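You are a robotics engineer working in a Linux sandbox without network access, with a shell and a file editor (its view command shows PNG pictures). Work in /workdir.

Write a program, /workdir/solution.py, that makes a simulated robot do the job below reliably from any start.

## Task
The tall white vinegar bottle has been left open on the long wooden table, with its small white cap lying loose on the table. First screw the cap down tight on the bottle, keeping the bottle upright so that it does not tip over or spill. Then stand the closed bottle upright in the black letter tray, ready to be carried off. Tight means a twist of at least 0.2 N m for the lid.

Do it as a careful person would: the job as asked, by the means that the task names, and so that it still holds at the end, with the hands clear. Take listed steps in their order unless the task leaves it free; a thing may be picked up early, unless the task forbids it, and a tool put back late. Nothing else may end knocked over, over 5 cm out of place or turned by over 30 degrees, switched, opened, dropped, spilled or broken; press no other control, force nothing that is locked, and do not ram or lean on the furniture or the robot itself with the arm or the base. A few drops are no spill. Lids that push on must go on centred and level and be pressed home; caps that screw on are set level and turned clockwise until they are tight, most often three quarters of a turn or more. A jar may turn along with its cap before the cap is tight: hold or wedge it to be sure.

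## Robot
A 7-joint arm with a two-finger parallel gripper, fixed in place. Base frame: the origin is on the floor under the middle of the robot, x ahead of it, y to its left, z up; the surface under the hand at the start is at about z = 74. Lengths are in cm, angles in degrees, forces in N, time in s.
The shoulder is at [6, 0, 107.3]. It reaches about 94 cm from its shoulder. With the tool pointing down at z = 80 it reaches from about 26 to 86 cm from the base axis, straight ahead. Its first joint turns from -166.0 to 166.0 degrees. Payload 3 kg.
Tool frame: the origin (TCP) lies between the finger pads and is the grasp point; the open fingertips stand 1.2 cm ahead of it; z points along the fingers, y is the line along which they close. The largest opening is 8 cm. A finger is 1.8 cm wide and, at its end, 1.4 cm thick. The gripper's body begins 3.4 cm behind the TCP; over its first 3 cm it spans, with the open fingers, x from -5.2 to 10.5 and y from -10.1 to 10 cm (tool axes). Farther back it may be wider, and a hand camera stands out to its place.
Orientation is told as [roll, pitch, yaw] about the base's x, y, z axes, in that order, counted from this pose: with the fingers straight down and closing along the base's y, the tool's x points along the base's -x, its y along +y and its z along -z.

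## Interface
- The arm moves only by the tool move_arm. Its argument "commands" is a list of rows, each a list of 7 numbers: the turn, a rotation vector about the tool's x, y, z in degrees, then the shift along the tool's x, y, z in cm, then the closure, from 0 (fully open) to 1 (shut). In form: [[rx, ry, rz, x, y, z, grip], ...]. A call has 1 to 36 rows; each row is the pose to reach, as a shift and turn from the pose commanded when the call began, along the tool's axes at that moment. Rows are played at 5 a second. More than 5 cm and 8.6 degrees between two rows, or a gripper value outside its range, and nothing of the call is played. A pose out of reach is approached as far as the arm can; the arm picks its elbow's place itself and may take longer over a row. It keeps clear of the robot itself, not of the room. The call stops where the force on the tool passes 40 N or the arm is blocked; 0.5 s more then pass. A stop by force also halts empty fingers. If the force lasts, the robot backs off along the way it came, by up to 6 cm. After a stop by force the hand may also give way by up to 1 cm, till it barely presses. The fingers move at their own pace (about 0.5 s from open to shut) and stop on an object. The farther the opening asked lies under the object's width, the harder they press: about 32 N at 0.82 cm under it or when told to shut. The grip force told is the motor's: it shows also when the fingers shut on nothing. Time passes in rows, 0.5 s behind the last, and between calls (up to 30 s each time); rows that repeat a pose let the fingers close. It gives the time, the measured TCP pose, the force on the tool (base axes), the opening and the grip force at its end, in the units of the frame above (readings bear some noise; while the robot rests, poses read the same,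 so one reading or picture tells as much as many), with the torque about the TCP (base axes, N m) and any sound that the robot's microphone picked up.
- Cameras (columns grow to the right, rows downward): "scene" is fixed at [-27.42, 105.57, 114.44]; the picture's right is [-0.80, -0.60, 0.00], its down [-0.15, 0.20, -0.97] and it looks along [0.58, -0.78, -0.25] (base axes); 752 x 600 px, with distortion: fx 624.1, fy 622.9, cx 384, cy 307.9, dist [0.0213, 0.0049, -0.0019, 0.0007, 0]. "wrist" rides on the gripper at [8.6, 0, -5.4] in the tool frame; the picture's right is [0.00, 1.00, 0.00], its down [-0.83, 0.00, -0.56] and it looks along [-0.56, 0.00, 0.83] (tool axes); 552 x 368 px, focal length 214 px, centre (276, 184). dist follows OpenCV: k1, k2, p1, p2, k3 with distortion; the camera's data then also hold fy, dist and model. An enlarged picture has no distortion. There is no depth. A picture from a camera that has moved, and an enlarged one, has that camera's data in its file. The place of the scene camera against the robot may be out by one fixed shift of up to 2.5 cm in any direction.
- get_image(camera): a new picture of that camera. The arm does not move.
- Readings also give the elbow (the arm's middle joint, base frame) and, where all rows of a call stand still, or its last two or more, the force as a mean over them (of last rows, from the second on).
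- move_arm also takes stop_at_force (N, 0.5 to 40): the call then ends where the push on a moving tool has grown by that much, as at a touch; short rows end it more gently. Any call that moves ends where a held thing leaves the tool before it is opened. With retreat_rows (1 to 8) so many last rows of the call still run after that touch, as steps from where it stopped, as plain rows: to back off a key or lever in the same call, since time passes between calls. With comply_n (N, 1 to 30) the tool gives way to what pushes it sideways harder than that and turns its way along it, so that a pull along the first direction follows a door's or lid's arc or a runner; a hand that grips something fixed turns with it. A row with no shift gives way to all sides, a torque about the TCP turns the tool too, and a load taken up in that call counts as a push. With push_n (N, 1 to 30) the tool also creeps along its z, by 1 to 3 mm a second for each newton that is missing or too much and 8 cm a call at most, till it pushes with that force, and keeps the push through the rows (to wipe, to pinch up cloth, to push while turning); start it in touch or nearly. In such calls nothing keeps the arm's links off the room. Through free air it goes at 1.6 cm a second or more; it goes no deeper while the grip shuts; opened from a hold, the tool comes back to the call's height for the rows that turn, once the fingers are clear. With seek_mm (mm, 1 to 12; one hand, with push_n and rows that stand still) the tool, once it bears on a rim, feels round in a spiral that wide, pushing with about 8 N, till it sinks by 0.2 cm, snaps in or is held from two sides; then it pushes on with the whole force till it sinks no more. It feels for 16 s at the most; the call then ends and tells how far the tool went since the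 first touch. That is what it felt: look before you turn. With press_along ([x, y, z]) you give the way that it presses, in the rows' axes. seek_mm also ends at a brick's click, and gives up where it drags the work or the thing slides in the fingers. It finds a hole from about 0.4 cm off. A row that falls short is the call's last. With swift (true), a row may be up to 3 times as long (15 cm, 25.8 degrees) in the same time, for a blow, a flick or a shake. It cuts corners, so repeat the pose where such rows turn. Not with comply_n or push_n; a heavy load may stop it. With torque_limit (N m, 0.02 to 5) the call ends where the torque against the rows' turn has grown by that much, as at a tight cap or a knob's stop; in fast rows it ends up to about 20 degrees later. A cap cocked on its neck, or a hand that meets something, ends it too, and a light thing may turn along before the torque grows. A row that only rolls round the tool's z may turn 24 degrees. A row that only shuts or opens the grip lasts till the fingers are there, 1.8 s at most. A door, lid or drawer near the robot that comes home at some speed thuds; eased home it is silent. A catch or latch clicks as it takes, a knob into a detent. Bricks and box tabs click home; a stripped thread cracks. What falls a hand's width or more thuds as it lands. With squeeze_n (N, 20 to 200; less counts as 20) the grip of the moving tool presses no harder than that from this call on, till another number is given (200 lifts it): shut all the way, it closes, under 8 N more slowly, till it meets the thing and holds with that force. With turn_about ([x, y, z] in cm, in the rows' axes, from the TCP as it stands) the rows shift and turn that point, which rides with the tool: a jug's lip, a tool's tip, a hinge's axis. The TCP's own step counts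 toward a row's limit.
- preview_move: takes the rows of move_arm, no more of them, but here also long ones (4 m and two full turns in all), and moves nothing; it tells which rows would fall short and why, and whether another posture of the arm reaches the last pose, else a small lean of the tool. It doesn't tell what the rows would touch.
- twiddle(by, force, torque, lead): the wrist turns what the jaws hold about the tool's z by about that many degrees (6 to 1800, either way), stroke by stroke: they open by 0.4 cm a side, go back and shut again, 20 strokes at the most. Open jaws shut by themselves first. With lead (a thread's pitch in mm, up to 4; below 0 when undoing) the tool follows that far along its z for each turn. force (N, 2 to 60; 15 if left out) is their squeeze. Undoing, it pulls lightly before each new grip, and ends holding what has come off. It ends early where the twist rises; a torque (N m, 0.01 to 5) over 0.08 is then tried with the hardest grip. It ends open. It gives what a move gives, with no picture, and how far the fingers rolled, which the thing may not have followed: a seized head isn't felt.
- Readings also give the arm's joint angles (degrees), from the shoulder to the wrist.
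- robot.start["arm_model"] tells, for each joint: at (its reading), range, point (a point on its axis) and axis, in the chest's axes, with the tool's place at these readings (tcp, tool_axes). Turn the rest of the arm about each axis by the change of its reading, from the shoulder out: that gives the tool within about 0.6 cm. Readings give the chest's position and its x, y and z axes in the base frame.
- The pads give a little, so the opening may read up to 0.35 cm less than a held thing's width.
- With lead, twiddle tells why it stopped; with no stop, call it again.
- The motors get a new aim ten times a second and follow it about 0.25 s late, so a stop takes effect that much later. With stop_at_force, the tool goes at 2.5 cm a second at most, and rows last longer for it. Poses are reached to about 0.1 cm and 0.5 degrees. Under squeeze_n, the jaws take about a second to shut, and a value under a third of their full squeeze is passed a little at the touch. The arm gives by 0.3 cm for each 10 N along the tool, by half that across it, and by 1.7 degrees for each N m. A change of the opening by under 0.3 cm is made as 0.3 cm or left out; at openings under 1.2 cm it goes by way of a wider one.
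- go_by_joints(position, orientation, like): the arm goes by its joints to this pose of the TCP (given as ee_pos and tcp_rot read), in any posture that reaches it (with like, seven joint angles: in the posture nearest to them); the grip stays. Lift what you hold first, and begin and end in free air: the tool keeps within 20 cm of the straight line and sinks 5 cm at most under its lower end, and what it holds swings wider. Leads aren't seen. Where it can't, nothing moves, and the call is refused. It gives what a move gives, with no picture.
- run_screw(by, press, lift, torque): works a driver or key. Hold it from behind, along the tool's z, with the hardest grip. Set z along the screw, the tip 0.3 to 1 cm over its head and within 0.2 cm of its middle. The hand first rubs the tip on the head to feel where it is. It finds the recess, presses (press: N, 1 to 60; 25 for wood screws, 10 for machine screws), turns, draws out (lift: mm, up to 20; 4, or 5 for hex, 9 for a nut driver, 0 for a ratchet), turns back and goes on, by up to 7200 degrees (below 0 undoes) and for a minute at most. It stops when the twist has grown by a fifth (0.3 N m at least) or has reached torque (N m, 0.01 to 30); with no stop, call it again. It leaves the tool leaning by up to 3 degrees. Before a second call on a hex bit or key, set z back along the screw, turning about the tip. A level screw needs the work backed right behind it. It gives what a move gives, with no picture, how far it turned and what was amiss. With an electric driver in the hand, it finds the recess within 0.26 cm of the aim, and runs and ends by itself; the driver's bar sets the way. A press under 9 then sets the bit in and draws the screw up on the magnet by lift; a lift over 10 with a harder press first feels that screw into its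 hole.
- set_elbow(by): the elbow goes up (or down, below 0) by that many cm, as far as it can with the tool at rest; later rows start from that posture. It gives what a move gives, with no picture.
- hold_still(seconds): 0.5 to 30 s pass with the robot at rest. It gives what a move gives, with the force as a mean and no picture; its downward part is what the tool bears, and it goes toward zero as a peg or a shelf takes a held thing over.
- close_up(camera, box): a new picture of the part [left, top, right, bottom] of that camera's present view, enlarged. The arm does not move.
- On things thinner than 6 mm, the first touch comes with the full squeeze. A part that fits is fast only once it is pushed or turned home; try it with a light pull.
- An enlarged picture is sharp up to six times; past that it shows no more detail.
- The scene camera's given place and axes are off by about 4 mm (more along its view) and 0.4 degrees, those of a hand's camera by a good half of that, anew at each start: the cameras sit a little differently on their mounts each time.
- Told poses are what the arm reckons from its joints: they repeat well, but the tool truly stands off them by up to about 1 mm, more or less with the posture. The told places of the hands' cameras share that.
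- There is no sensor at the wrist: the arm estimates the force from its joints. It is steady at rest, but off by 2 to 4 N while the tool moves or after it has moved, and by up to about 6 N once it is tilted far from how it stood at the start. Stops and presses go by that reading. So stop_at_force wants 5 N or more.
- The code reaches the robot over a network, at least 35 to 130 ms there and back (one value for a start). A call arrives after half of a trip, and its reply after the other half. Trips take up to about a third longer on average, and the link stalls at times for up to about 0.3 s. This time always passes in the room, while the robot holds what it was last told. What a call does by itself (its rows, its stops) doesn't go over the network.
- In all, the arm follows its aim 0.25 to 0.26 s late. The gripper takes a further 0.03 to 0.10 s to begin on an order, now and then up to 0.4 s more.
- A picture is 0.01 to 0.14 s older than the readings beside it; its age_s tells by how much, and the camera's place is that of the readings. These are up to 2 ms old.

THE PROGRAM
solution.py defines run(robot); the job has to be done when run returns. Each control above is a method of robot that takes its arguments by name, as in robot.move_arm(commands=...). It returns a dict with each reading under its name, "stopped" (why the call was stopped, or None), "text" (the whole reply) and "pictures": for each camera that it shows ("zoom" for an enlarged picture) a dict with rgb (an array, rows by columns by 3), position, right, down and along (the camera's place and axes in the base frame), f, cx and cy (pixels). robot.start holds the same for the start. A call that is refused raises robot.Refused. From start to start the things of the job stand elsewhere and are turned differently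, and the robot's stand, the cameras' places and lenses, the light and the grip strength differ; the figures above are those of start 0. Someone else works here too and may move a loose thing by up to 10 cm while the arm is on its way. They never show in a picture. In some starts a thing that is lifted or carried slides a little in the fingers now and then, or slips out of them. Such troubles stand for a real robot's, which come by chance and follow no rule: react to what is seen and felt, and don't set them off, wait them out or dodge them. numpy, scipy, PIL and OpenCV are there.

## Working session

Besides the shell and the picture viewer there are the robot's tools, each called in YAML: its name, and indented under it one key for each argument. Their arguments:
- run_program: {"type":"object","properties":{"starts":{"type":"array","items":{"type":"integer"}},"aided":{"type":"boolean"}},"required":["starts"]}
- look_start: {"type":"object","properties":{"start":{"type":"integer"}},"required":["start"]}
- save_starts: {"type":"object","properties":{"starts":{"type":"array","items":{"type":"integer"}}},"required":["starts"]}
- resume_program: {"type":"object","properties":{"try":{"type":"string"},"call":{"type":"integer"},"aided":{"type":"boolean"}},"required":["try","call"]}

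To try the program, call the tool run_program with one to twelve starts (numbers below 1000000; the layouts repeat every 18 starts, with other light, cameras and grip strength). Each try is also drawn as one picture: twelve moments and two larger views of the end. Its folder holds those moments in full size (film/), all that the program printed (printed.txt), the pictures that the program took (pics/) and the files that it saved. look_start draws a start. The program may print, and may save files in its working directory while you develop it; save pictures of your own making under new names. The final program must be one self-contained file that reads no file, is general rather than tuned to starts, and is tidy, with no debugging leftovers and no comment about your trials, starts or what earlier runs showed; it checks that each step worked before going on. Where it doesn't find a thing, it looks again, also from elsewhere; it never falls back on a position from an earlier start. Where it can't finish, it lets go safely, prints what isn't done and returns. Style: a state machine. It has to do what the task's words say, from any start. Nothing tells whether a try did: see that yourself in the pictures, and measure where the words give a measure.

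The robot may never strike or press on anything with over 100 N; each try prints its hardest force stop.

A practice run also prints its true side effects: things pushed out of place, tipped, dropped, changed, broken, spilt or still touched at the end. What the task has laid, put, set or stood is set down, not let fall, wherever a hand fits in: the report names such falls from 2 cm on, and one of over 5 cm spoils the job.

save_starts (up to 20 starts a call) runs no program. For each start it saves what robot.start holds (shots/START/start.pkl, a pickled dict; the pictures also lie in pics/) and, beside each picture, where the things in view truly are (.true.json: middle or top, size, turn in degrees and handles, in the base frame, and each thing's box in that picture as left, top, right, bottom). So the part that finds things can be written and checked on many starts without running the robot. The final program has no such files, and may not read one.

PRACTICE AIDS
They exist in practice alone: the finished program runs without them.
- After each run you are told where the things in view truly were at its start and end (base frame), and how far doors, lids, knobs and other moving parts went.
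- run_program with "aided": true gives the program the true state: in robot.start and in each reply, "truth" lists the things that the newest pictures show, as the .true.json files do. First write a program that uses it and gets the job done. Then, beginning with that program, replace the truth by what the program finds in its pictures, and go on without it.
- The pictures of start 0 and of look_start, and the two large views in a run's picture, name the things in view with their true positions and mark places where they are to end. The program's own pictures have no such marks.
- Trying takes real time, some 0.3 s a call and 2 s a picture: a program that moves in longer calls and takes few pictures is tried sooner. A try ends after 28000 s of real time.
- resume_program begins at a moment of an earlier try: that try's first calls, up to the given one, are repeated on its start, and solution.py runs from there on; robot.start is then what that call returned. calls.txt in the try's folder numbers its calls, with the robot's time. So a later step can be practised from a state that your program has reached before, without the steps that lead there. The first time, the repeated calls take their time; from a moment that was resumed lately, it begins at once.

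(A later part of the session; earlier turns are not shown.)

```bash
cd /workdir/runs; awk '/STATE run_down/{p=1} /STATE lift_bottle/{p=0} p' 019_start33/log.txt | cut -c1-190 | head -60
```

```text
STATE run_down
  67 t=110.3 n=3 {'push_n': 8} p=[41.27, 40.98, 99.61] r=[0.1, -0.2, -150.3] F=[-2.8, -2.5, 8.9] Mz=0.07 o=3.46 g=32.2 q7=-158.4 
  68 t=114.3 n=17 {'push_n': 8} p=[41.21, 40.96, 99.49] r=[0.5, 0.2, 79.7] F=[-2.9, -2.4, 8.7] Mz=0.07 o=3.46 g=32.1 q7=-29.2 
  69 t=118.3 n=17 {'push_n': 8} p=[41.29, 41.08, 99.35] r=[0.9, -0.1, -50.5] F=[-0.3, 1.3, 6.1] Mz=0.01 o=3.46 g=31.9 q7=101.2 
  70 t=120.1 n=6 {'push_n': 1} p=[41.33, 41.05, 99.36] r=[0.8, 0.0, -50.4] F=[-0.5, 0.7, 2.6] Mz=0.09 o=3.46 g=31.6 q7=101.0 
  71 t=122.1 n=3  p=[41.31, 41.07, 99.36] r=[0.9, 0.0, -50.4] F=[-1.4, -1.5, -0.4] Mz=-0.02 o=6.46 g=0.0 q7=101.0 
  72 t=125.1 n=12 {'stop_at_force': 7} p=[41.24, 41.0, 102.75] r=[-0.1, -0.1, -50.3] F=[-1.0, -0.1, -1.2] Mz=-0.01 o=6.46 g=0.0 q7=100.1 
  END run_down -> tighten bottle [41.33 41.05] cap [50.07 24.7 ] tray [29.82 78.12 41.41] table 73.91
STATE tighten
  73 t=126.5 n=3  p=[41.24, 40.99, 102.73] r=[-0.2, -0.1, -50.4] F=[-0.9, -0.4, -1.1] Mz=0.0 o=2.27 g=0.1 q7=100.1 
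  74 t=127.7 n=3  p=[41.26, 40.97, 105.2] r=[-0.1, -0.1, -50.4] F=[0.1, -0.7, -1.0] Mz=-0.09 o=2.27 g=0.1 q7=99.7 
  75 t=132.5 n=21  p=[41.28, 41.0, 105.37] r=[-0.1, -0.2, 49.5] F=[-1.0, -0.8, -1.8] Mz=0.01 o=2.27 g=0.2 q7=-0.2 
  76 t=137.3 n=21  p=[41.4, 41.08, 105.57] r=[0.0, -0.2, 149.1] F=[-0.7, -0.4, -1.5] Mz=-0.06 o=2.27 g=0.0 q7=-100.0 
  77 close_up  B[41.3, 41.2, 86.6] y-144 t0 L[41.3, 41.2, 98.9] y-125 t0 T[29.9, 78.4, 77.0] y-48 t0 rel 19
  HELP hover_over_top True
  78 t=139.8 n=8  p=[41.26, 41.22, 101.33] r=[0.0, -0.2, 149.1] F=[-0.2, -0.7, -0.3] Mz=0.04 o=2.27 g=0.0 q7=-98.9 
  79 t=141.4 n=6 {'stop_at_force': 6} p=[41.28, 41.2, 100.88] r=[0.1, -0.2, 149.1] F=[-1.4, -1.7, 0.7] Mz=0.11 o=2.27 g=0.0 q7=-98.8 stopped in row 5: the force on the tool changed by as muc
  80 t=142.6 n=4 {'stop_at_force': 6} p=[41.28, 41.21, 100.88] r=[0.1, -0.2, 149.1] F=[-1.3, -1.5, -0.2] Mz=0.03 o=2.27 g=0.7 q7=-98.8 stopped in row 3: the force on the tool changed by as m
  81 t=144.6 n=7  p=[41.25, 41.19, 100.85] r=[-0.5, 0.1, 149.0] F=[0.4, 1.0, 21.5] Mz=0.03 o=2.27 g=0.2 q7=-98.7 
  82 t=145.8 n=3  p=[41.25, 41.17, 100.85] r=[-0.7, 0.1, 149.1] F=[0.5, 1.4, 28.9] Mz=0.01 o=2.27 g=0.0 q7=-98.7 
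  83 t=146.6 n=1  p=[41.23, 41.16, 100.85] r=[-0.8, 0.2, 149.1] F=[2.1, 0.8, 32.5] Mz=0.03 o=2.27 g=0.2 q7=-98.6 
  84 t=149.1 n=9  p=[41.17, 41.06, 100.81] r=[-0.8, -0.5, 104.8] F=[0.5, -1.7, 32.4] Mz=0.29 o=2.27 g=0.1 q7=-54.6 
  85 t=150.1 n=2  p=[41.18, 41.07, 100.81] r=[-0.6, -0.7, 97.8] F=[0.8, -1.1, 33.3] Mz=0.17 o=2.27 g=0.0 q7=-47.6 
  86 t=151.1 n=2  p=[41.2, 41.07, 100.81] r=[-0.6, -0.6, 91.0] F=[0.2, -1.2, 33.2] Mz=0.31 o=2.27 g=0.0 q7=-40.8 
  87 t=152.2 n=2  p=[41.18, 41.04, 100.85] r=[-0.5, -0.3, 86.6] F=[-1.4, -1.9, 1.8] Mz=-0.05 o=2.27 g=0.3 q7=-36.2 stopped in row 2: the force on the tool passed its limit at 40 N (the readi
  88 t=153.2 n=2  p=[41.19, 41.11, 100.87] r=[-0.5, -0.3, 79.4] F=[-0.6, -3.3, 4.6] Mz=0.0 o=2.27 g=0.1 q7=-28.8 
  89 t=154.2 n=2  p=[41.19, 41.06, 100.89] r=[-0.5, -0.6, 72.5] F=[0.1, -2.9, 3.4] Mz=-0.16 o=2.24 g=0.0 q7=-22.2 
  90 t=155.3 n=2  p=[41.21, 41.08, 100.91] r=[-0.4, -0.5, 65.1] F=[-0.4, -2.9, 4.6] Mz=0.03 o=2.24 g=0.1 q7=-14.7 
  91 t=156.3 n=2  p=[41.26, 41.1, 100.93] r=[-0.3, -0.5, 58.1] F=[-1.4, -1.7, 5.4] Mz=0.0 o=2.27 g=0.0 q7=-7.7 
  92 t=157.3 n=2  p=[41.18, 41.06, 100.94] r=[-0.1, -0.5, 51.2] F=[-0.6, -2.8, 5.5] Mz=0.01 o=2.24 g=0.0 q7=-1.0 
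  93 t=158.4 n=2  p=[41.2, 41.08, 100.97] r=[-0.1, -0.7, 44.3] F=[-0.7, -2.4, 4.1] Mz=0.02 o=2.24 g=0.0 q7=6.1 
  94 t=159.4 n=2  p=[41.2, 41.11, 100.98] r=[0.3, -0.7, 37.3] F=[0.3, -3.3, 3.5] Mz=0.01 o=2.24 g=0.0 q7=12.7 
  95 t=160.5 n=2  p=[41.21, 41.05, 100.99] r=[0.2, -0.9, 30.1] F=[-0.5, -1.9, 5.0] Mz=0.07 o=2.24 g=0.1 q7=20.0 
  96 t=161.5 n=2  p=[41.23, 41.07, 101.03] r=[0.3, -0.7, 23.4] F=[-0.7, -2.6, 5.1] Mz=-0.01 o=2.24 g=0.1 q7=26.7 
  HELP feel_twist 0.03333333333333333
  97 t=163.6 n=7  p=[41.45, 41.48, 102.59] r=[0.2, -0.7, 23.4] F=[0.6, -1.1, -1.6] Mz=-0.03 o=2.27 g=0.0 q7=26.8 
  98 t=165.2 n=5  p=[41.42, 41.44, 104.12] r=[0.1, -0.7, 23.4] F=[-0.3, -0.7, -1.1] Mz=-0.17 o=2.27 g=0.0 q7=26.5 
  99 t=169.4 n=18  p=[41.44, 41.47, 104.12] r=[-0.2, 0.0, 104.5] F=[-1.3, 0.0, -0.7] Mz=0.0 o=2.27 g=0.2 q7=-54.6 
  100 t=170.4 n=2  p=[41.44, 41.47, 104.11] r=[-0.2, 0.0, 97.6] F=[-0.2, -1.1, -0.8] Mz=-0.03 o=2.27 g=0.0 q7=-47.7 
  101 t=171.4 n=2  p=[41.43, 41.47, 104.11] r=[-0.2, 0.0, 90.5] F=[0.2, -1.1, 0.4] Mz=0.0 o=2.27 g=0.0 q7=-40.6 
  102 t=172.4 n=2  p=[41.43, 41.47, 104.11] r=[-0.2, 0.0, 83.6] F=[-1.2, -0.6, -1.1] Mz=-0.01 o=2.27 g=0.1 q7=-33.6 
  103 t=173.5 n=2  p=[41.43, 41.47, 104.11] r=[-0.2, 0.0, 76.7] F=[-1.2, -1.0, -0.9] Mz=0.02 o=2.27 g=0.0 q7=-26.8 
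  104 t=174.5 n=2  p=[41.43, 41.47, 104.11] r=[-0.2, 0.0, 69.7] F=[-0.2, -0.9, -1.1] Mz=-0.04 o=2.27 g=0.0 q7=-19.7 
  105 t=175.5 n=2  p=[41.43, 41.47, 104.11] r=[-0.2, 0.0, 62.6] F=[-1.8, -0.6, -0.5] Mz=-0.13 o=2.27 g=0.0 q7=-12.5 
  106 t=176.5 n=2  p=[41.43, 41.47, 104.11] r=[-0.2, 0.0, 55.8] F=[-0.8, -1.1, 0.1] Mz=-0.11 o=2.27 g=0.0 q7=-5.8 
  107 t=177.5 n=2  p=[41.43, 41.47, 104.11] r=[-0.2, -0.1, 48.6] F=[-1.9, -1.8, -0.1] Mz=-0.01 o=2.27 g=0.0 q7=1.5 
  108 t=178.6 n=2  p=[41.42, 41.48, 104.11] r=[-0.2, -0.1, 41.7] F=[-0.4, -1.5, -0.6] Mz=-0.04 o=2.27 g=0.0 q7=8.4 
  109 t=179.6 n=2  p=[41.42, 41.48, 104.11] r=[-0.2, -0.1, 34.4] F=[-0.3, -0.4, -0.8] Mz=-0.11 o=2.27 g=0.1 q7=15.6 
  110 t=180.6 n=2  p=[41.42, 41.48, 104.11] r=[-0.2, -0.1, 27.8] F=[0.0, -2.0, -0.4] Mz=-0.1 o=2.27 g=0.1 q7=22.3 
  111 t=181.6 n=2  p=[41.42, 41.48, 104.11] r=[-0.2, -0.1, 20.5] F=[0.2, -0.5, -1.3] Mz=-0.04 o=2.27 g=0.0 q7=29.6 
  HELP feel_twist -0.05000000000000001
  END tighten -> review bottle [41.26 41.22] cap [50.07 24.7 ] tray [29.82 78.12 41.41] table 73.91
STATE review
  112 t=182.8 n=3  p=[41.44, 41.46, 105.21] r=[0.1, 0.2, 20.6] F=[-0.5, -1.6, -1.2] Mz=-0.08 o=2.27 g=0.1 q7=28.9 
  113 t=185.2 n=9  p=[36.03, 35.05, 123.91] r=[0.0, 19.9, 49.3] F=[-0.5, -0.6, -1.6] Mz=0.04 o=2.27 g=0.0 q7=-0.8 
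  114 t=186.6 n=3  p=[36.02, 35.06, 123.93] r=[0.0, 19.9, 49.3] F=[-0.6, -0.4, -1.4] Mz=0.05 o=6.46 g=0.0 q7=-0.8 
  115 get_image  B[41.1, 41.2, 86.6] y178 t0 L[41.1, 41.2, 98.8] y176 t0 T[29.9, 78.4, 77.0] y-48 t0 rel -2
  HELP overlook {'bottle'}
  116 t=190.4 n=12  p=[23.45, 57.41, 123.88] r=[-0.1, 19.8, 73.1] F=[-0.4, -1.9, -0.6] Mz=0.04 o=6.46 g=0.1 q7=6.7 
  117 get_image  B[41.1, 41.2, 86.6] y178 t0 L[41.1, 41.2, 98.8] y176 t0 T[29.9, 78.4, 77.0] y-48 t0 rel -2
```

```bash
cd /workdir/runs; awk '/STATE tighten/{p=1} /STATE lift_bottle/{p=0} p' 019_start30/log.txt | grep -E "F=\[[^]]*, [23][0-9]\.|HELP feel|close_up" | cut -c1-150; awk '/STATE lift_bottle/{p=1} p' 019_start34/log.txt | cut -c1-200 | head -50
```

```text
  89 close_up  B[26.4, 44.7, 86.6] y14 t0 L[26.4, 44.7, 98.9] y-113 t0 T[22.0, 84.0, 77.0] y-45 t0 rel -127
  93 t=151.1 n=6  p=[26.48, 44.63, 100.87] r=[-0.3, 0.0, 165.3] F=[-3.3, -0.5, 23.6] Mz=0.07 o=2.26 g=0.0 q7=-100.4 
  94 t=152.1 n=2  p=[26.47, 44.63, 100.87] r=[-0.5, 0.1, 165.3] F=[-1.9, 1.1, 30.3] Mz=0.08 o=2.26 g=0.1 q7=-100.4 
  95 t=152.9 n=1  p=[26.47, 44.63, 100.86] r=[-0.5, 0.1, 165.3] F=[-2.4, 0.3, 32.9] Mz=0.08 o=2.26 g=0.0 q7=-100.4 
  96 t=155.2 n=9  p=[26.42, 44.6, 100.85] r=[-0.5, -0.6, 120.9] F=[-0.2, -3.9, 32.4] Mz=0.31 o=2.26 g=0.0 q7=-56.4 
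  97 t=156.2 n=2  p=[26.48, 44.59, 100.85] r=[-0.3, -0.4, 113.9] F=[-0.8, -3.9, 33.4] Mz=0.23 o=2.28 g=0.1 q7=-49.4 
  98 t=157.2 n=2  p=[26.49, 44.57, 100.85] r=[-0.4, -0.8, 106.8] F=[-0.8, -1.3, 31.3] Mz=0.14 o=2.28 g=0.1 q7=-42.6 
  99 t=158.2 n=2  p=[26.46, 44.6, 100.85] r=[-0.3, -0.7, 100.0] F=[-0.8, -0.6, 31.2] Mz=0.18 o=2.28 g=0.0 q7=-35.7 
  100 t=159.2 n=2  p=[26.43, 44.6, 100.85] r=[-0.3, -0.7, 93.0] F=[-0.8, -3.7, 33.2] Mz=0.11 o=2.28 g=0.0 q7=-28.6 
  101 t=160.2 n=2  p=[26.39, 44.64, 100.85] r=[-0.2, -0.8, 85.7] F=[-2.5, -0.3, 32.2] Mz=0.04 o=2.28 g=0.0 q7=-21.3 
  102 t=161.2 n=2  p=[26.49, 44.63, 100.85] r=[-0.1, -1.0, 78.7] F=[-2.2, -2.9, 31.2] Mz=0.18 o=2.28 g=0.2 q7=-14.4 
  103 t=162.1 n=2  p=[26.54, 44.59, 100.85] r=[0.2, -0.9, 72.2] F=[-2.2, -0.3, 31.0] Mz=0.19 o=2.28 g=0.2 q7=-8.1 
  104 t=163.1 n=2  p=[26.4, 44.59, 100.84] r=[-0.1, -1.0, 65.0] F=[-1.7, -1.6, 31.0] Mz=0.17 o=2.28 g=0.4 q7=-0.6 
  105 t=164.1 n=2  p=[26.48, 44.61, 100.83] r=[0.1, -1.0, 58.0] F=[-1.8, 0.1, 31.0] Mz=0.15 o=2.28 g=0.0 q7=6.3 
  106 t=165.1 n=2  p=[26.45, 44.63, 100.83] r=[0.1, -0.8, 51.2] F=[-2.6, -2.8, 31.5] Mz=0.24 o=2.28 g=0.1 q7=13.2 
  107 t=166.1 n=2  p=[26.53, 44.57, 100.83] r=[0.3, -1.0, 43.9] F=[-0.6, -2.2, 29.4] Mz=0.18 o=2.28 g=0.1 q7=20.3 
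  108 t=167.1 n=2  p=[26.52, 44.64, 100.83] r=[0.5, -0.6, 37.1] F=[1.2, 0.5, 30.3] Mz=0.2 o=2.26 g=0.2 q7=26.9 
  HELP feel_twist 0.16749999999999998
  HELP feel_twist 0.0
  132 close_up  B[26.6, 44.8, 86.6] y-74 t0 L[26.6, 44.8, 98.8] y135 t0 T[22.0, 84.0, 77.0] y-45 t0 rel -151
  136 t=208.5 n=6  p=[26.74, 44.82, 100.87] r=[-0.4, 0.2, 165.6] F=[-2.1, 1.4, 24.3] Mz=0.03 o=2.31 g=0.1 q7=-101.4 
  137 t=209.5 n=2  p=[26.74, 44.82, 100.86] r=[-0.6, 0.2, 165.6] F=[-0.9, 3.0, 31.9] Mz=0.04 o=2.31 g=0.1 q7=-101.3 
  138 t=210.2 n=1  p=[26.74, 44.82, 100.86] r=[-0.6, 0.2, 165.6] F=[-1.0, 3.1, 31.8] Mz=0.04 o=2.31 g=0.0 q7=-101.3 
  139 t=212.6 n=9  p=[26.7, 44.81, 100.86] r=[-0.6, -0.2, 121.0] F=[-3.3, -0.9, 31.7] Mz=0.12 o=2.31 g=0.0 q7=-56.8 
  140 t=213.6 n=2  p=[26.81, 44.72, 100.85] r=[-0.7, -0.4, 114.2] F=[0.4, -0.4, 30.6] Mz=0.18 o=2.31 g=0.1 q7=-50.2 
  141 t=214.6 n=2  p=[26.79, 44.72, 100.85] r=[-0.4, -0.5, 107.3] F=[-0.6, -1.4, 30.4] Mz=0.27 o=2.33 g=0.0 q7=-43.6 
  142 t=215.6 n=2  p=[26.78, 44.71, 100.85] r=[-0.4, -0.6, 100.4] F=[-0.1, -0.9, 31.4] Mz=0.24 o=2.33 g=0.1 q7=-36.6 
  143 t=216.6 n=2  p=[26.71, 44.7, 100.86] r=[-0.4, -0.7, 93.3] F=[-2.1, -1.4, 31.9] Mz=0.12 o=2.33 g=0.0 q7=-29.5 
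  144 t=217.6 n=2  p=[26.72, 44.76, 100.85] r=[-0.5, -0.8, 86.1] F=[-0.8, 1.2, 29.9] Mz=0.02 o=2.33 g=0.1 q7=-22.2 
  145 t=218.6 n=2  p=[26.75, 44.79, 100.85] r=[-0.3, -0.9, 79.0] F=[-1.0, 2.3, 29.5] Mz=0.07 o=2.33 g=0.3 q7=-15.2 
  146 t=219.6 n=2  p=[26.75, 44.76, 100.85] r=[-0.2, -0.9, 72.1] F=[-2.0, 0.1, 28.9] Mz=0.16 o=2.33 g=0.4 q7=-8.3 
  147 t=220.6 n=2  p=[26.74, 44.77, 100.85] r=[-0.2, -0.9, 65.0] F=[-1.3, 1.6, 31.2] Mz=0.07 o=2.33 g=0.1 q7=-1.1 
  148 t=221.6 n=2  p=[26.76, 44.74, 100.85] r=[0.0, -1.1, 58.3] F=[-1.2, -1.7, 31.8] Mz=0.18 o=2.33 g=0.1 q7=5.4 
  149 t=222.6 n=2  p=[26.69, 44.77, 100.85] r=[0.0, -0.8, 50.9] F=[-2.9, -2.7, 30.3] Mz=0.27 o=2.33 g=0.0 q7=13.0 
  150 t=223.7 n=2  p=[26.75, 44.73, 100.85] r=[0.1, -1.1, 44.0] F=[-0.9, -0.9, 31.7] Mz=0.11 o=2.33 g=0.1 q7=19.7 
  151 t=224.7 n=2  p=[26.74, 44.74, 100.85] r=[0.3, -1.0, 37.2] F=[-1.8, -1.6, 31.2] Mz=0.2 o=2.33 g=0.1 q7=26.5 
  HELP feel_twist 0.1575
  HELP feel_twist -0.020833333333333332
  175 close_up  B[26.9, 45.0, 86.6] y178 t0 L[26.9, 45.0, 98.8] y27 t0 T[22.0, 84.0, 77.0] y-45 t0 rel -151
  179 t=266.0 n=6  p=[27.04, 44.98, 100.88] r=[-0.4, 0.1, 165.1] F=[-0.9, 0.5, 23.9] Mz=0.02 o=2.33 g=0.0 q7=-101.5 
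  180 t=267.0 n=2  p=[27.04, 44.98, 100.87] r=[-0.6, 0.1, 165.1] F=[-1.7, 2.0, 29.5] Mz=0.02 o=2.33 g=0.0 q7=-101.6 
  181 t=267.7 n=1  p=[27.04, 44.98, 100.87] r=[-0.6, 0.2, 165.1] F=[-2.4, 0.5, 34.0] Mz=0.01 o=2.33 g=0.0 q7=-101.6 
  182 t=270.1 n=9  p=[26.95, 44.93, 100.84] r=[-0.6, -0.3, 120.7] F=[-4.8, -1.9, 36.2] Mz=0.27 o=2.33 g=0.0 q7=-57.3 
  183 t=271.1 n=2  p=[27.03, 44.92, 100.85] r=[-0.5, -0.7, 113.6] F=[-1.8, 0.4, 33.6] Mz=0.21 o=2.33 g=0.0 q7=-50.6 
  184 t=272.1 n=2  p=[27.01, 44.91, 100.85] r=[-0.4, -0.7, 106.6] F=[-0.2, -2.0, 33.6] Mz=0.29 o=2.33 g=0.1 q7=-43.5 
  185 t=273.1 n=2  p=[27.02, 44.9, 100.85] r=[-0.4, -0.5, 99.8] F=[-1.9, -2.9, 34.9] Mz=0.3 o=2.34 g=0.1 q7=-36.6 
  186 t=274.1 n=2  p=[26.96, 44.93, 100.85] r=[-0.3, -0.9, 92.9] F=[-1.2, -1.0, 35.7] Mz=0.31 o=2.34 g=0.1 q7=-29.8 
  187 t=275.0 n=2  p=[26.94, 44.88, 100.85] r=[-0.3, -1.0, 85.8] F=[-1.4, -0.7, 34.8] Mz=0.3 o=2.34 g=0.1 q7=-22.7 
  188 t=276.0 n=2  p=[27.0, 44.95, 100.85] r=[-0.3, -1.0, 78.7] F=[-1.7, 0.4, 34.4] Mz=0.25 o=2.34 g=0.1 q7=-15.5 
  189 t=277.0 n=2  p=[27.07, 44.93, 100.83] r=[0.0, -1.1, 71.8] F=[-1.1, 0.1, 32.5] Mz=0.16 o=2.34 g=0.1 q7=-8.9 
  190 t=278.0 n=2  p=[27.02, 44.94, 100.83] r=[0.0, -1.1, 64.7] F=[-1.7, -0.6, 35.0] Mz=0.26 o=2.34 g=0.1 q7=-1.7 
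  191 t=279.0 n=2  p=[27.07, 44.91, 100.83] r=[0.0, -1.1, 57.6] F=[0.8, -4.0, 36.0] Mz=0.25 o=2.34 g=0.1 q7=5.5 
  192 t=279.9 n=2  p=[26.96, 44.92, 100.82] r=[0.3, -0.9, 50.9] F=[2.1, -2.2, 34.8] Mz=0.24 o=2.34 g=0.0 q7=12.1 
  193 t=281.1 n=2  p=[26.94, 44.92, 100.83] r=[0.4, -1.0, 43.8] F=[1.3, 0.8, 34.9] Mz=0.2 o=2.33 g=0.0 q7=19.2 
  194 t=282.2 n=2  p=[26.99, 44.93, 100.82] r=[0.3, -0.7, 36.6] F=[-0.6, -2.3, 35.1] Mz=0.2 o=2.33 g=0.0 q7=26.4 
  HELP feel_twist 0.24750000000000005
  HELP feel_twist 0.01833333333333334
STATE lift_bottle
  95 t=156.1 n=14  p=[24.83, 34.56, 105.45] r=[0.3, -19.7, 61.6] F=[-0.1, 1.8, 1.2] Mz=0.19 o=6.49 g=0.0 q7=-12.7 
  96 close_up  B[25.1, 34.4, 86.6] y-76 t0 L[25.1, 34.4, 98.8] y129 t0 T[19.0, 76.2, 77.0] y-45 t0 rel -155
  HELP hover_over_top True
  97 t=157.5 n=3  p=[25.0, 34.36, 101.18] r=[-0.1, -20.1, 61.8] F=[1.3, 2.1, 0.7] Mz=0.04 o=6.49 g=0.1 q7=-13.6 
  98 t=159.2 n=6  p=[25.02, 34.36, 98.46] r=[-0.1, -20.0, 61.8] F=[-0.2, 1.5, 0.9] Mz=0.11 o=6.49 g=0.1 q7=-14.2 
  99 t=160.6 n=3  p=[25.03, 34.35, 98.47] r=[-0.1, -20.1, 61.8] F=[-0.3, 1.7, 0.9] Mz=0.11 o=3.54 g=42.7 q7=-14.2 
  100 t=162.6 n=7  p=[25.06, 34.41, 100.46] r=[-0.1, -20.0, 61.8] F=[1.0, 1.1, -8.8] Mz=0.13 o=3.54 g=42.5 q7=-13.8 
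  101 t=163.8 n=3  p=[25.06, 34.41, 100.44] r=[-0.1, -20.0, 61.8] F=[1.0, 1.0, -8.9] Mz=0.14 o=3.54 g=42.3 q7=-13.8 
  HELP lift_weighs True
  102 get_image  B[25.1, 34.4, 88.6] y-75 t0 L[25.1, 34.4, 100.8] y129 t0 T[19.0, 76.2, 77.0] y-45 t0 rel -156
  HELP watch_held_bottle slide 0.10
  END lift_bottle -> carry bottle [25.   34.34] cap [46.51 28.25] tray [18.99 76.1  43.94] table 73.87
STATE carry
  HELP way_to_tray [(array([17.58, 45.86]), 2.0), (array([17.58, 45.86]), 4.0), (array([ 7.31, 56.51]), 4.0), (array([18.99, 76.1 ]), 4.0)]
  103 t=167.0 n=12  p=[17.63, 45.84, 100.59] r=[0.0, -20.0, 75.7] F=[2.1, 0.3, -2.4] Mz=0.31 o=3.4 g=41.7 q7=-11.2 
  104 get_image  B[18.4, 44.0, 86.9] y-62 t7 L[17.5, 45.1, 99.0] y142 t7 T[19.0, 76.2, 77.0] y-45 t0 rel -156
  HELP watch_held_bottle slide 2.50
  105 t=168.6 n=5  p=[17.53, 45.88, 104.83] r=[0.0, -20.0, 75.7] F=[1.6, 0.5, 0.4] Mz=0.2 o=0.14 g=0.0 q7=-11.4 stopped in row 4: the held thing left the tool; the commanded pose is now the measured o
STATE recover
  106 t=170.1 n=3  p=[17.52, 45.89, 104.83] r=[0.0, -20.0, 75.7] F=[1.6, 0.7, 0.2] Mz=0.2 o=6.46 g=0.1 q7=-11.4 
  107 t=173.1 n=12 {'stop_at_force': 7} p=[17.53, 45.84, 108.34] r=[0.0, -20.0, 75.7] F=[-0.2, 1.6, -0.7] Mz=-0.07 o=6.46 g=0.1 q7=-11.4 
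  END recover -> review bottle [17.53 45.88] cap [46.51 28.25] tray [18.99 76.1  43.94] table 73.87
STATE review
  108 t=175.7 n=10  p=[15.57, 38.14, 123.87] r=[-0.2, 20.0, 75.9] F=[-0.8, -1.1, 0.9] Mz=-0.07 o=6.46 g=0.1 q7=-6.0 
  109 get_image  B[19.3, 43.1, 86.6] y-62 t0 L[19.3, 43.1, 98.8] y142 t0 T[19.0, 76.2, 77.0] y-45 t0 rel -156
  HELP overlook {'tray', 'bottle'}
  END review -> lift_bottle bottle [19.37 43.34] cap [46.51 28.25] tray [19.31 76.45 44.86] table 73.87
STATE lift_bottle
  110 t=179.1 n=10  p=[19.32, 43.33, 105.49] r=[0.1, -19.8, 72.8] F=[0.5, 1.7, 1.7] Mz=-0.02 o=6.46 g=0.0 q7=-12.6 
  111 close_up  B[19.3, 43.1, 86.6] y-62 t0 L[19.3, 43.1, 98.8] y142 t0 T[19.0, 76.2, 77.0] y-45 t0 rel -156
  HELP hover_over_top True
  112 t=180.5 n=3  p=[19.22, 43.11, 101.3] r=[0.1, -19.9, 72.8] F=[0.6, 1.0, 1.7] Mz=0.17 o=6.46 g=0.0 q7=-12.9 
  113 t=182.3 n=6  p=[19.31, 43.03, 98.4] r=[0.0, -20.2, 72.8] F=[0.7, 1.7, 0.7] Mz=0.2 o=6.46 g=0.1 q7=-13.1 
  114 t=183.5 n=3  p=[19.27, 43.02, 98.41] r=[0.0, -20.2, 72.8] F=[0.4, 1.2, 0.3] Mz=-0.02 o=6.46 g=0.0 q7=-13.1 
  115 t=184.9 n=3  p=[19.21, 43.01, 98.42] r=[0.1, -20.2, 72.8] F=[-0.2, 1.6, 0.1] Mz=0.08 o=3.54 g=42.2 q7=-13.1 
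  116 t=186.9 n=7  p=[19.29, 43.04, 100.11] r=[0.1, -20.2, 72.8] F=[1.5, 1.1, -8.0] Mz=-0.07 o=3.47 g=42.2 q7=-13.2 
  117 t=188.1 n=3  p=[19.27, 43.06, 100.13] r=[0.1, -20.3, 72.8] F=[1.5, 1.2, -8.0] Mz=-0.07 o=3.47 g=41.7 q7=-13.2 
  HELP lift_weighs True
  118 get_image  B[19.4, 43.2, 87.1] y-62 t0 L[19.3, 43.2, 99.3] y143 t0 T[19.0, 76.2, 77.0] y-45 t0 rel -155
  HELP watch_held_bottle slide 1.25
  END lift_bottle -> set_down bottle [19.25 43.04] cap [46.51 28.25] tray [19.31 76.45 44.86] table 73.87
STATE set_down
  119 t=189.9 n=12 {'stop_at_force': 6} p=[19.25, 43.1, 99.65] r=[0.0, -20.4, 72.8] F=[3.3, 1.2, 1.7] Mz=0.22 o=3.47 g=41.7 q7=-13.1 stopped in row 6: the force on the tool changed by as much as was a
  120 t=191.1 n=10 {'stop_at_force': 6} p=[19.34, 43.08, 99.65] r=[0.1, -20.5, 72.7] F=[2.8, 0.5, 0.8] Mz=0.12 o=3.47 g=41.9 q7=-13.4 stopped in row 3: the force on the tool changed by as much as was 
  121 t=192.5 n=3  p=[19.24, 43.05, 99.64] r=[-0.2, -20.0, 72.8] F=[1.6, 1.4, 0.6] Mz=0.2 o=6.46 g=0.0 q7=-12.7 
  122 t=195.5 n=12 {'stop_at_force': 7} p=[19.25, 42.99, 103.13] r=[-0.2, -20.0, 72.8] F=[1.0, 1.6, -1.2] Mz=0.13 o=6.46 g=0.1 q7=-12.7 
  END set_down -> review bottle [19.34 43.08] cap [46.51 28.25] tray [19.31 76.45 44.86] table 73.87
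STATE review
  123 t=196.7 n=3  p=[19.27, 43.02, 105.17] r=[-0.2, -20.0, 72.8] F=[0.6, 0.2, -0.1] Mz=0.07 o=6.46 g=0.1 q7=-12.6 
```

```bash
cd /workdir/dev; grep -l -E "torque_limit|twiddle" e*.py x*.py t*.py; for f in e3 e4 e5; do echo "--- $f"; cat $f.py | cut -c1-200; done; cd ../runs; for r in 003 004 005 006; do echo "== $r"; wc -l ${r}_start0/printed.txt; done
```

```text
e1.py
e2.py
e4.py
e9.py
--- e3
def run(robot):
    a = A(robot); a.grip = 1
    def rel():
        a.pic('scene', [420, 220, 520, 460]); b = a.truth['white vinegar bottle']; l = a.truth['lid']
        print('    bottle yaw', b['yaw'], 'rel', (l['yaw'] - b['yaw'] + 180) % 360 - 180, b['centre'], l['centre'], b['tilt'])
    z = 99.4
    for push in (10, 20, 30, 30):
        a.rows([[0, 0, 0, 0, 0, 0, 0.4]] * 3)
        a.goto([12.3, 34.15, z], down(100), astep=8)
        a.goto([12.3, 34.15, z], down(100), astep=8)
        a.rows([[0, 0, 0, 0, 0, 0, 1]] * 3, squeeze_n=200)
        a.rows([[0, 0, 0, 0, 0, 0, 1]] * 6, push_n=push, tag=f'push {push}')
        rel()
        for j in range(6):
            rep = a.rows([[0, 0, 3 * k, 0, 0, 0, 1] for k in range(1, 6)], push_n=push)
            rel()
        a.note(robot.hold_still(seconds=0.5), 'hold')
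        a.note(robot.hold_still(seconds=2), 'hold')
    a.rows([[0, 0, 0, 0, 0, 0, 0.4]] * 3)
    a.goto([12.3, 34.15, z], down(60), astep=8)
    a.rows([[0, 0, 0, 0, 0, 0, 1]] * 3, squeeze_n=200)
    a.note(robot.hold_still(seconds=1), 'hold')
    a.goto([12.3, 34.15, z + 2], down(60), step=0.5)
    a.note(robot.hold_still(seconds=1), 'hold'); rel()
    a.goto([12.3, 34.15, z], down(60), step=0.5)
    a.note(robot.hold_still(seconds=1), 'hold'); rel()
    a.rows([[0, 0, 0, 0, 0, 0, 0.2]] * 3)
    a.goto([12.3, 34.15, z + 8], down(60))
    a.save()
--- e4
def run(robot):
    a = A(robot); a.grip = 1
    def rel():
        a.pic('scene', [420, 220, 520, 460]); b = a.truth['white vinegar bottle']; l = a.truth['lid']
        print('    bottle yaw', b['yaw'], 'rel', (l['yaw'] - b['yaw'] + 180) % 360 - 180, b['centre'], l['centre'], b['tilt'])
    def regrip(yaw=150, z=99.4):
        a.rows([[0, 0, 0, 0, 0, 0, 1]] * 6, push_n=1, tag='unload')
        p = a.p; p[2] = z
        a.rows([[0, 0, 0, 0, 0, 0, 0.3]] * 3)
        a.goto([12.3, 34.15, z], down(60), astep=8)
        a.goto([12.3, 34.15, z], down(yaw), astep=8)
        rel(); b = a.truth['lid']['centre']
        a.goto([b[0], b[1], z], down(yaw), astep=8)
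        a.rows([[0, 0, 0, 0, 0, 0, 1]] * 3, squeeze_n=200)
    print(robot.preview_move(commands=[[0, 0, 0, 0, 0, -1, 1]])['text'])
    regrip()
    a.rows([[0, 0, 0, 0, 0, 0, 1]] * 6, push_n=30, tag='push')
    for lim in (0.1, 0.15, 0.2, 0.25, 0.3, 0.35, 0.4):
        a.rows([[0, 0, 1 * k, 0, 0, 0, 1] for k in range(1, 21)], push_n=30, torque_limit=lim, tag=f'lim {lim}')
        rel()
        a.rows([[0, 0, -0.3, 0, 0, 0, 1]] * 3, push_n=30, tag='relax')
    regrip()
    a.rows([[0, 0, 0, 0, 0, 0, 1]] * 6, push_n=30, tag='push')
    a.rows([[0, 0, 20 * k, 0, 0, 0, 1] for k in range(1, 10)], push_n=30, tag='fast'); rel()
    regrip()
    a.rows([[0, 0, 0, 0, 0, 0, 1]] * 6, push_n=30, tag='push')
    a.rows([[0, 0, 5 * k, 0, 0, 0, 1] for k in range(1, 37)], push_n=30, tag='mid'); rel()
    regrip()
    a.rows([[0, 0, 0, 0, 0, 0, 0.3]] * 3)
    for lim in (0.05, 0.1, 0.1, 0.15, 0.15, 0.2, 0.2):
        a.rows([[0, 0, 1 * k, 0, 0, 0, 0.3] for k in range(1, 21)], torque_limit=lim, tag=f'free lim {lim}')
        a.rows([[0, 0, -0.3, 0, 0, 0, 0.3]] * 3, tag='relax')
    a.save()
--- e5
def run(robot):
    a = A(robot); a.grip = 1
    def rel():
        a.pic('scene', [420, 220, 520, 460]); b = a.truth['white vinegar bottle']; l = a.truth['lid']
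        return f"yaw {b['yaw']} rel {(l['yaw'] - b['yaw'] + 180) % 360 - 180} {b['centre']} {l['centre']} {b['tilt']}"
    def regrip(yaw=150, z=99.4):
        a.rows([[0, 0, 0, 0, 0, 0, 1]] * 6, push_n=1, tag='unload')
        a.rows([[0, 0, 0, 0, 0, 0, 0.3]] * 3)
        p = a.p; p[2] = z
        a.goto(p, down(60), astep=8)
        a.goto(p, down(yaw), astep=8)
        rel(); b = a.truth['lid']['centre']
        a.goto([b[0], b[1], z], down(yaw), astep=8)
        a.rows([[0, 0, 0, 0, 0, 0, 1]] * 3, squeeze_n=200)
        p0 = a.p; f0 = np.array(a.last['force'])
        u = p0[:2] - [6, 0]; u = np.append(u / np.linalg.norm(u), 0)
        d = a.R.T @ (-0.35 * u)
        a.rows([[0, 0, 0, d[0] * k / 4, d[1] * k / 4, 0.25 * k, 1] for k in range(1, 5)], tag='pre')
        a.rows([[0, 0, 0, 0, 0, 0, 1]] * 4, push_n=30, tag='push')
        print('RES push', a.p - p0, np.array(a.last['force']) - f0)
    def step(deg, n, back=True):
        a.rows([[0, 0, deg * k / n, 0, 0, 0, 1] for k in range(1, n + 1)], push_n=30)
        m1 = a.last['moment'][2]; f = a.last['force']
        m2 = m1
        if back:
            a.rows([[0, 0, -0.6, 0, 0, 0, 1]] * 2, push_n=30)
            m2 = a.last['moment'][2]
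        print('RES', deg, f'M {m1} back {m2} diff {m1 - m2:.2f}', f, a.p, a.last['tcp_rot'], rel())
    regrip(170)
    for i in range(20): step(6, 4)
    for i in range(5): step(30, 12)
    for j in range(2):
        regrip(170)
        for i in range(8): step(30, 10, back=False)
    a.save()
== 003
103 003_start0/printed.txt
== 004
119 004_start0/printed.txt
== 005
108 005_start0/printed.txt
== 006
148 006_start0/printed.txt
```

```bash
cd /workdir/runs; echo == 004; cut -c1-170 004_start0/printed.txt | grep -E "bottle yaw|push|hold" | head -60; echo == 005;  cut -c1-220 005_start0/printed.txt | grep -E "lim|bottle yaw|fast|mid" | head -50
```

```text
== 004
[push 10] t=56.9 p=[12.27, 34.15, 99.39] r=[0.0, -0.3, 99.9] F=[1.1, -1.8, 9.6] M=[-0.1, 0.1, -0.12] o=3.46 g=31.9 q7=-29.0 stop=None pics=[]
    bottle yaw -92.0 rel -93.0 [12.3, 34.1, 86.7] [12.3, 34.1, 98.9] 0
    bottle yaw -106.0 rel -94.0 [12.3, 34.2, 86.6] [12.3, 34.2, 98.9] 0
    bottle yaw -119.0 rel -95.0 [12.3, 34.2, 86.6] [12.3, 34.2, 98.9] 0
    bottle yaw -133.0 rel -97.0 [12.3, 34.3, 86.7] [12.3, 34.2, 98.9] 0
    bottle yaw -148.0 rel -97.0 [12.3, 34.2, 86.7] [12.3, 34.2, 98.9] 0
    bottle yaw -161.0 rel -98.0 [12.3, 34.1, 86.7] [12.3, 34.1, 98.9] 0
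    bottle yaw -176.0 rel -98.0 [12.3, 34.1, 86.6] [12.3, 34.1, 98.9] 0
[hold] t=68.7 p=[12.31, 34.12, 99.36] r=[-0.4, -0.6, 10.1] F=[1.5, -1.3, 8.2] M=[-0.26, -0.05, 0.04] o=3.46 g=31.8 q7=51.3 stop=None pics=[]
[hold] t=71.3 p=[12.3, 34.12, 99.36] r=[-0.4, -0.6, 9.8] F=[1.1, -1.2, 8.2] M=[-0.29, -0.09, -0.13] o=3.46 g=31.9 q7=51.6 stop=None pics=[]
[push 20] t=80.7 p=[12.35, 34.23, 99.41] r=[-0.3, -0.4, 100.1] F=[0.5, -4.7, 19.9] M=[-0.1, 0.03, -0.05] o=3.49 g=31.4 q7=-29.3 stop=None pics=[]
    bottle yaw -175.0 rel -99.0 [12.4, 34.2, 86.7] [12.3, 34.3, 98.9] 0
    bottle yaw 172.0 rel -100.0 [12.4, 34.4, 86.6] [12.4, 34.4, 98.9] 0
    bottle yaw 160.0 rel -103.0 [12.4, 34.3, 86.6] [12.4, 34.3, 98.9] 0
    bottle yaw 146.0 rel -104.0 [12.5, 34.3, 86.6] [12.5, 34.3, 98.9] 0
    bottle yaw 134.0 rel -107.0 [12.4, 34.4, 86.6] [12.4, 34.4, 98.9] 0
    bottle yaw 120.0 rel -108.0 [12.5, 34.3, 86.6] [12.5, 34.3, 98.9] 0
    bottle yaw 105.0 rel -108.0 [12.5, 34.3, 86.7] [12.5, 34.3, 98.9] 0
[hold] t=92.5 p=[12.47, 34.31, 99.37] r=[0.2, -0.5, 10.1] F=[1.2, -0.7, 18.9] M=[0.09, -0.23, 0.15] o=3.49 g=32.0 q7=50.8 stop=None pics=[]
[hold] t=95.1 p=[12.47, 34.3, 99.37] r=[0.2, -0.5, 10.1] F=[1.2, -0.9, 18.9] M=[0.1, -0.22, 0.13] o=3.49 g=32.0 q7=50.8 stop=None pics=[]
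[push 30] t=104.5 p=[12.38, 34.35, 99.37] r=[0.0, -0.4, 100.0] F=[0.4, -6.7, 29.3] M=[0.08, 0.13, -0.01] o=3.46 g=32.0 q7=-29.6 stop=None pics=[]
    bottle yaw 105.0 rel -108.0 [12.4, 34.4, 86.7] [12.3, 34.5, 98.9] 0
    bottle yaw 91.0 rel -108.0 [12.3, 34.7, 86.7] [12.3, 34.7, 98.9] 0
    bottle yaw 76.0 rel -107.0 [12.4, 34.6, 86.6] [12.4, 34.6, 98.9] 0
    bottle yaw 63.0 rel -108.0 [12.5, 34.6, 86.6] [12.5, 34.6, 98.9] 0
    bottle yaw 50.0 rel -110.0 [12.5, 34.6, 86.6] [12.5, 34.5, 98.9] 0
    bottle yaw 36.0 rel -111.0 [12.5, 34.5, 86.6] [12.5, 34.5, 98.8] 0
    bottle yaw 23.0 rel -113.0 [12.5, 34.4, 86.6] [12.5, 34.4, 98.8] 0
[hold] t=116.2 p=[12.4, 34.4, 99.14] r=[0.1, -0.6, 10.5] F=[-0.8, -5.0, 33.3] M=[-0.05, 0.05, 0.25] o=3.46 g=31.9 q7=50.7 stop=None pics=[]
[hold] t=118.8 p=[12.39, 34.4, 99.14] r=[0.1, -0.6, 10.4] F=[0.5, -5.8, 33.4] M=[-0.04, 0.06, 0.29] o=3.46 g=31.6 q7=50.8 stop=None pics=[]
[push 30] t=128.5 p=[12.43, 34.36, 99.4] r=[-0.2, -0.4, 99.8] F=[2.0, -4.8, 30.4] M=[-0.02, 0.15, -0.01] o=3.49 g=31.7 q7=-29.5 stop=None pics=[]
    bottle yaw 23.0 rel -113.0 [12.4, 34.5, 86.7] [12.4, 34.6, 98.9] 0
    bottle yaw 8.0 rel -113.0 [12.4, 34.8, 86.7] [12.4, 34.8, 98.8] 0
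    bottle yaw -5.0 rel -115.0 [12.5, 34.8, 86.6] [12.5, 34.8, 98.8] 0
    bottle yaw -20.0 rel -114.0 [12.6, 34.7, 86.6] [12.6, 34.7, 98.8] 0
    bottle yaw -35.0 rel -114.0 [12.6, 34.6, 86.6] [12.6, 34.6, 98.8] 0
    bottle yaw -49.0 rel -115.0 [12.6, 34.6, 86.6] [12.6, 34.6, 98.8] 0
    bottle yaw -64.0 rel -115.0 [12.6, 34.5, 86.6] [12.6, 34.5, 98.8] 0
[hold] t=140.4 p=[12.41, 34.47, 99.36] r=[0.4, -0.6, 10.3] F=[4.2, -0.8, 28.4] M=[0.09, 0.14, 0.18] o=3.49 g=32.1 q7=50.5 stop=None pics=[]
[hold] t=143.0 p=[12.41, 34.47, 99.36] r=[0.4, -0.6, 10.3] F=[4.1, -0.8, 28.5] M=[0.1, 0.13, 0.16] o=3.49 g=32.0 q7=50.6 stop=None pics=[]
[hold] t=150.6 p=[12.23, 33.91, 98.32] r=[-0.1, 0.6, 59.8] F=[1.8, -1.9, 4.7] M=[0.11, 0.31, 0.0] o=3.53 g=31.4 q7=6.4 stop=None pics=[]
[hold] t=154.4 p=[12.31, 34.12, 101.3] r=[0.1, 0.1, 60.2] F=[0.8, -0.7, -7.7] M=[-0.07, 0.19, -0.07] o=3.53 g=31.8 q7=5.8 stop=None pics=[]
    bottle yaw -65.0 rel -114.0 [12.7, 34.9, 89.6] [12.7, 34.7, 101.8] 1
[hold] t=157.8 p=[12.3, 34.07, 99.38] r=[0.1, 0.2, 59.7] F=[-0.7, -1.4, -5.3] M=[0.15, -0.03, 0.06] o=3.53 g=31.8 q7=6.3 stop=None pics=[]
    bottle yaw -65.0 rel -115.0 [12.7, 34.9, 87.7] [12.7, 34.7, 99.9] 1
== 005
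    bottle yaw -92.0 rel -93.0 [12.4, 34.1, 86.6] [12.4, 34.1, 98.9] 0
[lim 0.1] t=61.8 p=[12.46, 34.21, 99.41] r=[0.0, 0.0, 149.5] F=[1.0, -2.2, 2.5] M=[-0.07, 0.21, 0.11] o=3.46 g=31.7 q7=-73.8 stop=stopped in row 2: the torque grew by the amount asked; the commanded pose is now the measu
    bottle yaw -92.0 rel -94.0 [12.4, 34.2, 86.7] [12.4, 34.2, 98.9] 0
[lim 0.15] t=65.3 p=[12.47, 34.42, 99.38] r=[-0.2, -0.1, 146.9] F=[-1.5, -3.5, 2.4] M=[0.12, 0.06, 0.02] o=3.46 g=32.2 q7=-71.4 stop=stopped in row 4: the torque grew by the amount asked; the commanded pose is now the me
    bottle yaw -95.0 rel -93.0 [12.4, 34.4, 86.7] [12.4, 34.4, 98.9] 0
[lim 0.2] t=74.0 p=[12.49, 34.87, 99.33] r=[-0.8, -0.6, 127.6] F=[-2.4, 1.9, 27.3] M=[-0.04, 0.06, 0.08] o=3.46 g=31.9 q7=-53.9 stop=None pics=[]
    bottle yaw -113.0 rel -93.0 [12.4, 35.0, 86.7] [12.5, 34.9, 98.9] 0
[lim 0.25] t=82.0 p=[12.53, 34.73, 99.22] r=[-0.4, -0.7, 107.8] F=[-4.6, -4.3, 29.1] M=[0.24, -0.04, 0.09] o=3.46 g=31.7 q7=-36.2 stop=None pics=[]
    bottle yaw -131.0 rel -95.0 [12.5, 34.7, 86.7] [12.5, 34.7, 98.9] 0
[lim 0.3] t=89.6 p=[12.6, 34.81, 99.19] r=[-0.2, -1.2, 94.1] F=[2.3, -1.8, 3.7] M=[0.14, 0.23, 0.04] o=3.46 g=32.5 q7=-24.1 stop=stopped in row 15: the torque grew by the amount asked; the commanded pose is now the measu
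    bottle yaw -138.0 rel -101.0 [12.6, 34.9, 86.7] [12.6, 34.8, 98.9] 0
[lim 0.35] t=96.4 p=[12.68, 35.17, 99.15] r=[-0.1, -1.9, 74.8] F=[2.3, 1.8, 28.1] M=[0.05, -0.05, 0.24] o=3.46 g=31.9 q7=-6.5 stop=None pics=[]
    bottle yaw -157.0 rel -101.0 [12.7, 35.2, 86.6] [12.7, 35.2, 98.9] 0
[lim 0.4] t=103.2 p=[12.68, 35.15, 99.13] r=[0.3, -1.8, 55.1] F=[3.1, -0.7, 32.5] M=[-0.06, -0.11, 0.34] o=3.46 g=32.1 q7=11.3 stop=None pics=[]
    bottle yaw -172.0 rel -106.0 [12.7, 35.2, 86.6] [12.7, 35.2, 98.9] 0
    bottle yaw -172.0 rel -106.0 [12.7, 35.2, 86.6] [12.7, 35.2, 98.9] 0
[fast] t=119.1 p=[12.73, 35.43, 99.35] r=[0.4, -0.2, -29.7] F=[-3.2, -0.8, 29.4] M=[-0.28, 0.21, 0.21] o=3.49 g=32.0 q7=87.6 stop=None pics=[]
    bottle yaw 10.0 rel -107.0 [12.7, 35.5, 86.6] [12.7, 35.4, 98.9] 0
    bottle yaw 10.0 rel -107.0 [12.6, 35.3, 86.7] [12.5, 35.2, 98.9] 1
[mid] t=141.3 p=[12.58, 35.4, 99.35] r=[0.2, -0.1, -29.6] F=[1.7, -5.1, 32.2] M=[-0.11, 0.18, 0.21] o=3.49 g=32.0 q7=88.3 stop=None pics=[]
    bottle yaw -162.0 rel -114.0 [12.5, 35.4, 86.6] [12.5, 35.4, 98.8] 0
    bottle yaw -162.0 rel -114.0 [12.5, 35.3, 86.7] [12.4, 35.3, 98.9] 0
[free lim 0.05] t=158.3 p=[12.36, 35.33, 99.41] r=[0.1, -0.3, 140.4] F=[0.4, -0.9, 1.0] M=[-0.04, 0.05, -0.06] o=5.58 g=0.0 q7=-64.4 stop=stopped in row 11: the torque grew by the amount asked; the commanded pose is now 
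[free lim 0.1] t=165.4 p=[12.36, 35.33, 99.42] r=[0.1, -0.3, 120.6] F=[-0.1, -2.2, 0.8] M=[0.17, -0.05, -0.1] o=5.58 g=0.1 q7=-46.5 stop=None pics=[]
[free lim 0.1] t=169.5 p=[12.35, 35.33, 99.42] r=[0.2, -0.3, 111.4] F=[0.7, -1.8, 0.3] M=[0.09, 0.18, -0.03] o=5.58 g=0.1 q7=-38.2 stop=stopped in row 11: the torque grew by the amount asked; the commanded pose is now th
[free lim 0.15] t=177.0 p=[12.35, 35.32, 99.38] r=[0.2, -0.2, 91.7] F=[0.4, -2.3, 0.5] M=[0.16, 0.14, 0.03] o=5.58 g=0.0 q7=-20.4 stop=None pics=[]
[free lim 0.15] t=182.8 p=[12.35, 35.33, 99.42] r=[0.2, -0.3, 72.0] F=[-0.8, -1.4, 0.1] M=[0.14, 0.0, -0.08] o=5.58 g=0.1 q7=-2.6 stop=None pics=[]
[free lim 0.2] t=188.6 p=[12.34, 35.31, 99.41] r=[0.4, 0.0, 52.2] F=[0.2, -0.8, 0.1] M=[0.02, 0.1, 0.04] o=5.58 g=0.1 q7=15.1 stop=None pics=[]
[free lim 0.2] t=194.5 p=[12.3, 35.28, 99.37] r=[0.4, 0.1, 32.3] F=[0.8, 0.3, 1.5] M=[0.01, 0.12, 0.02] o=5.58 g=0.1 q7=32.9 stop=None pics=[]
```

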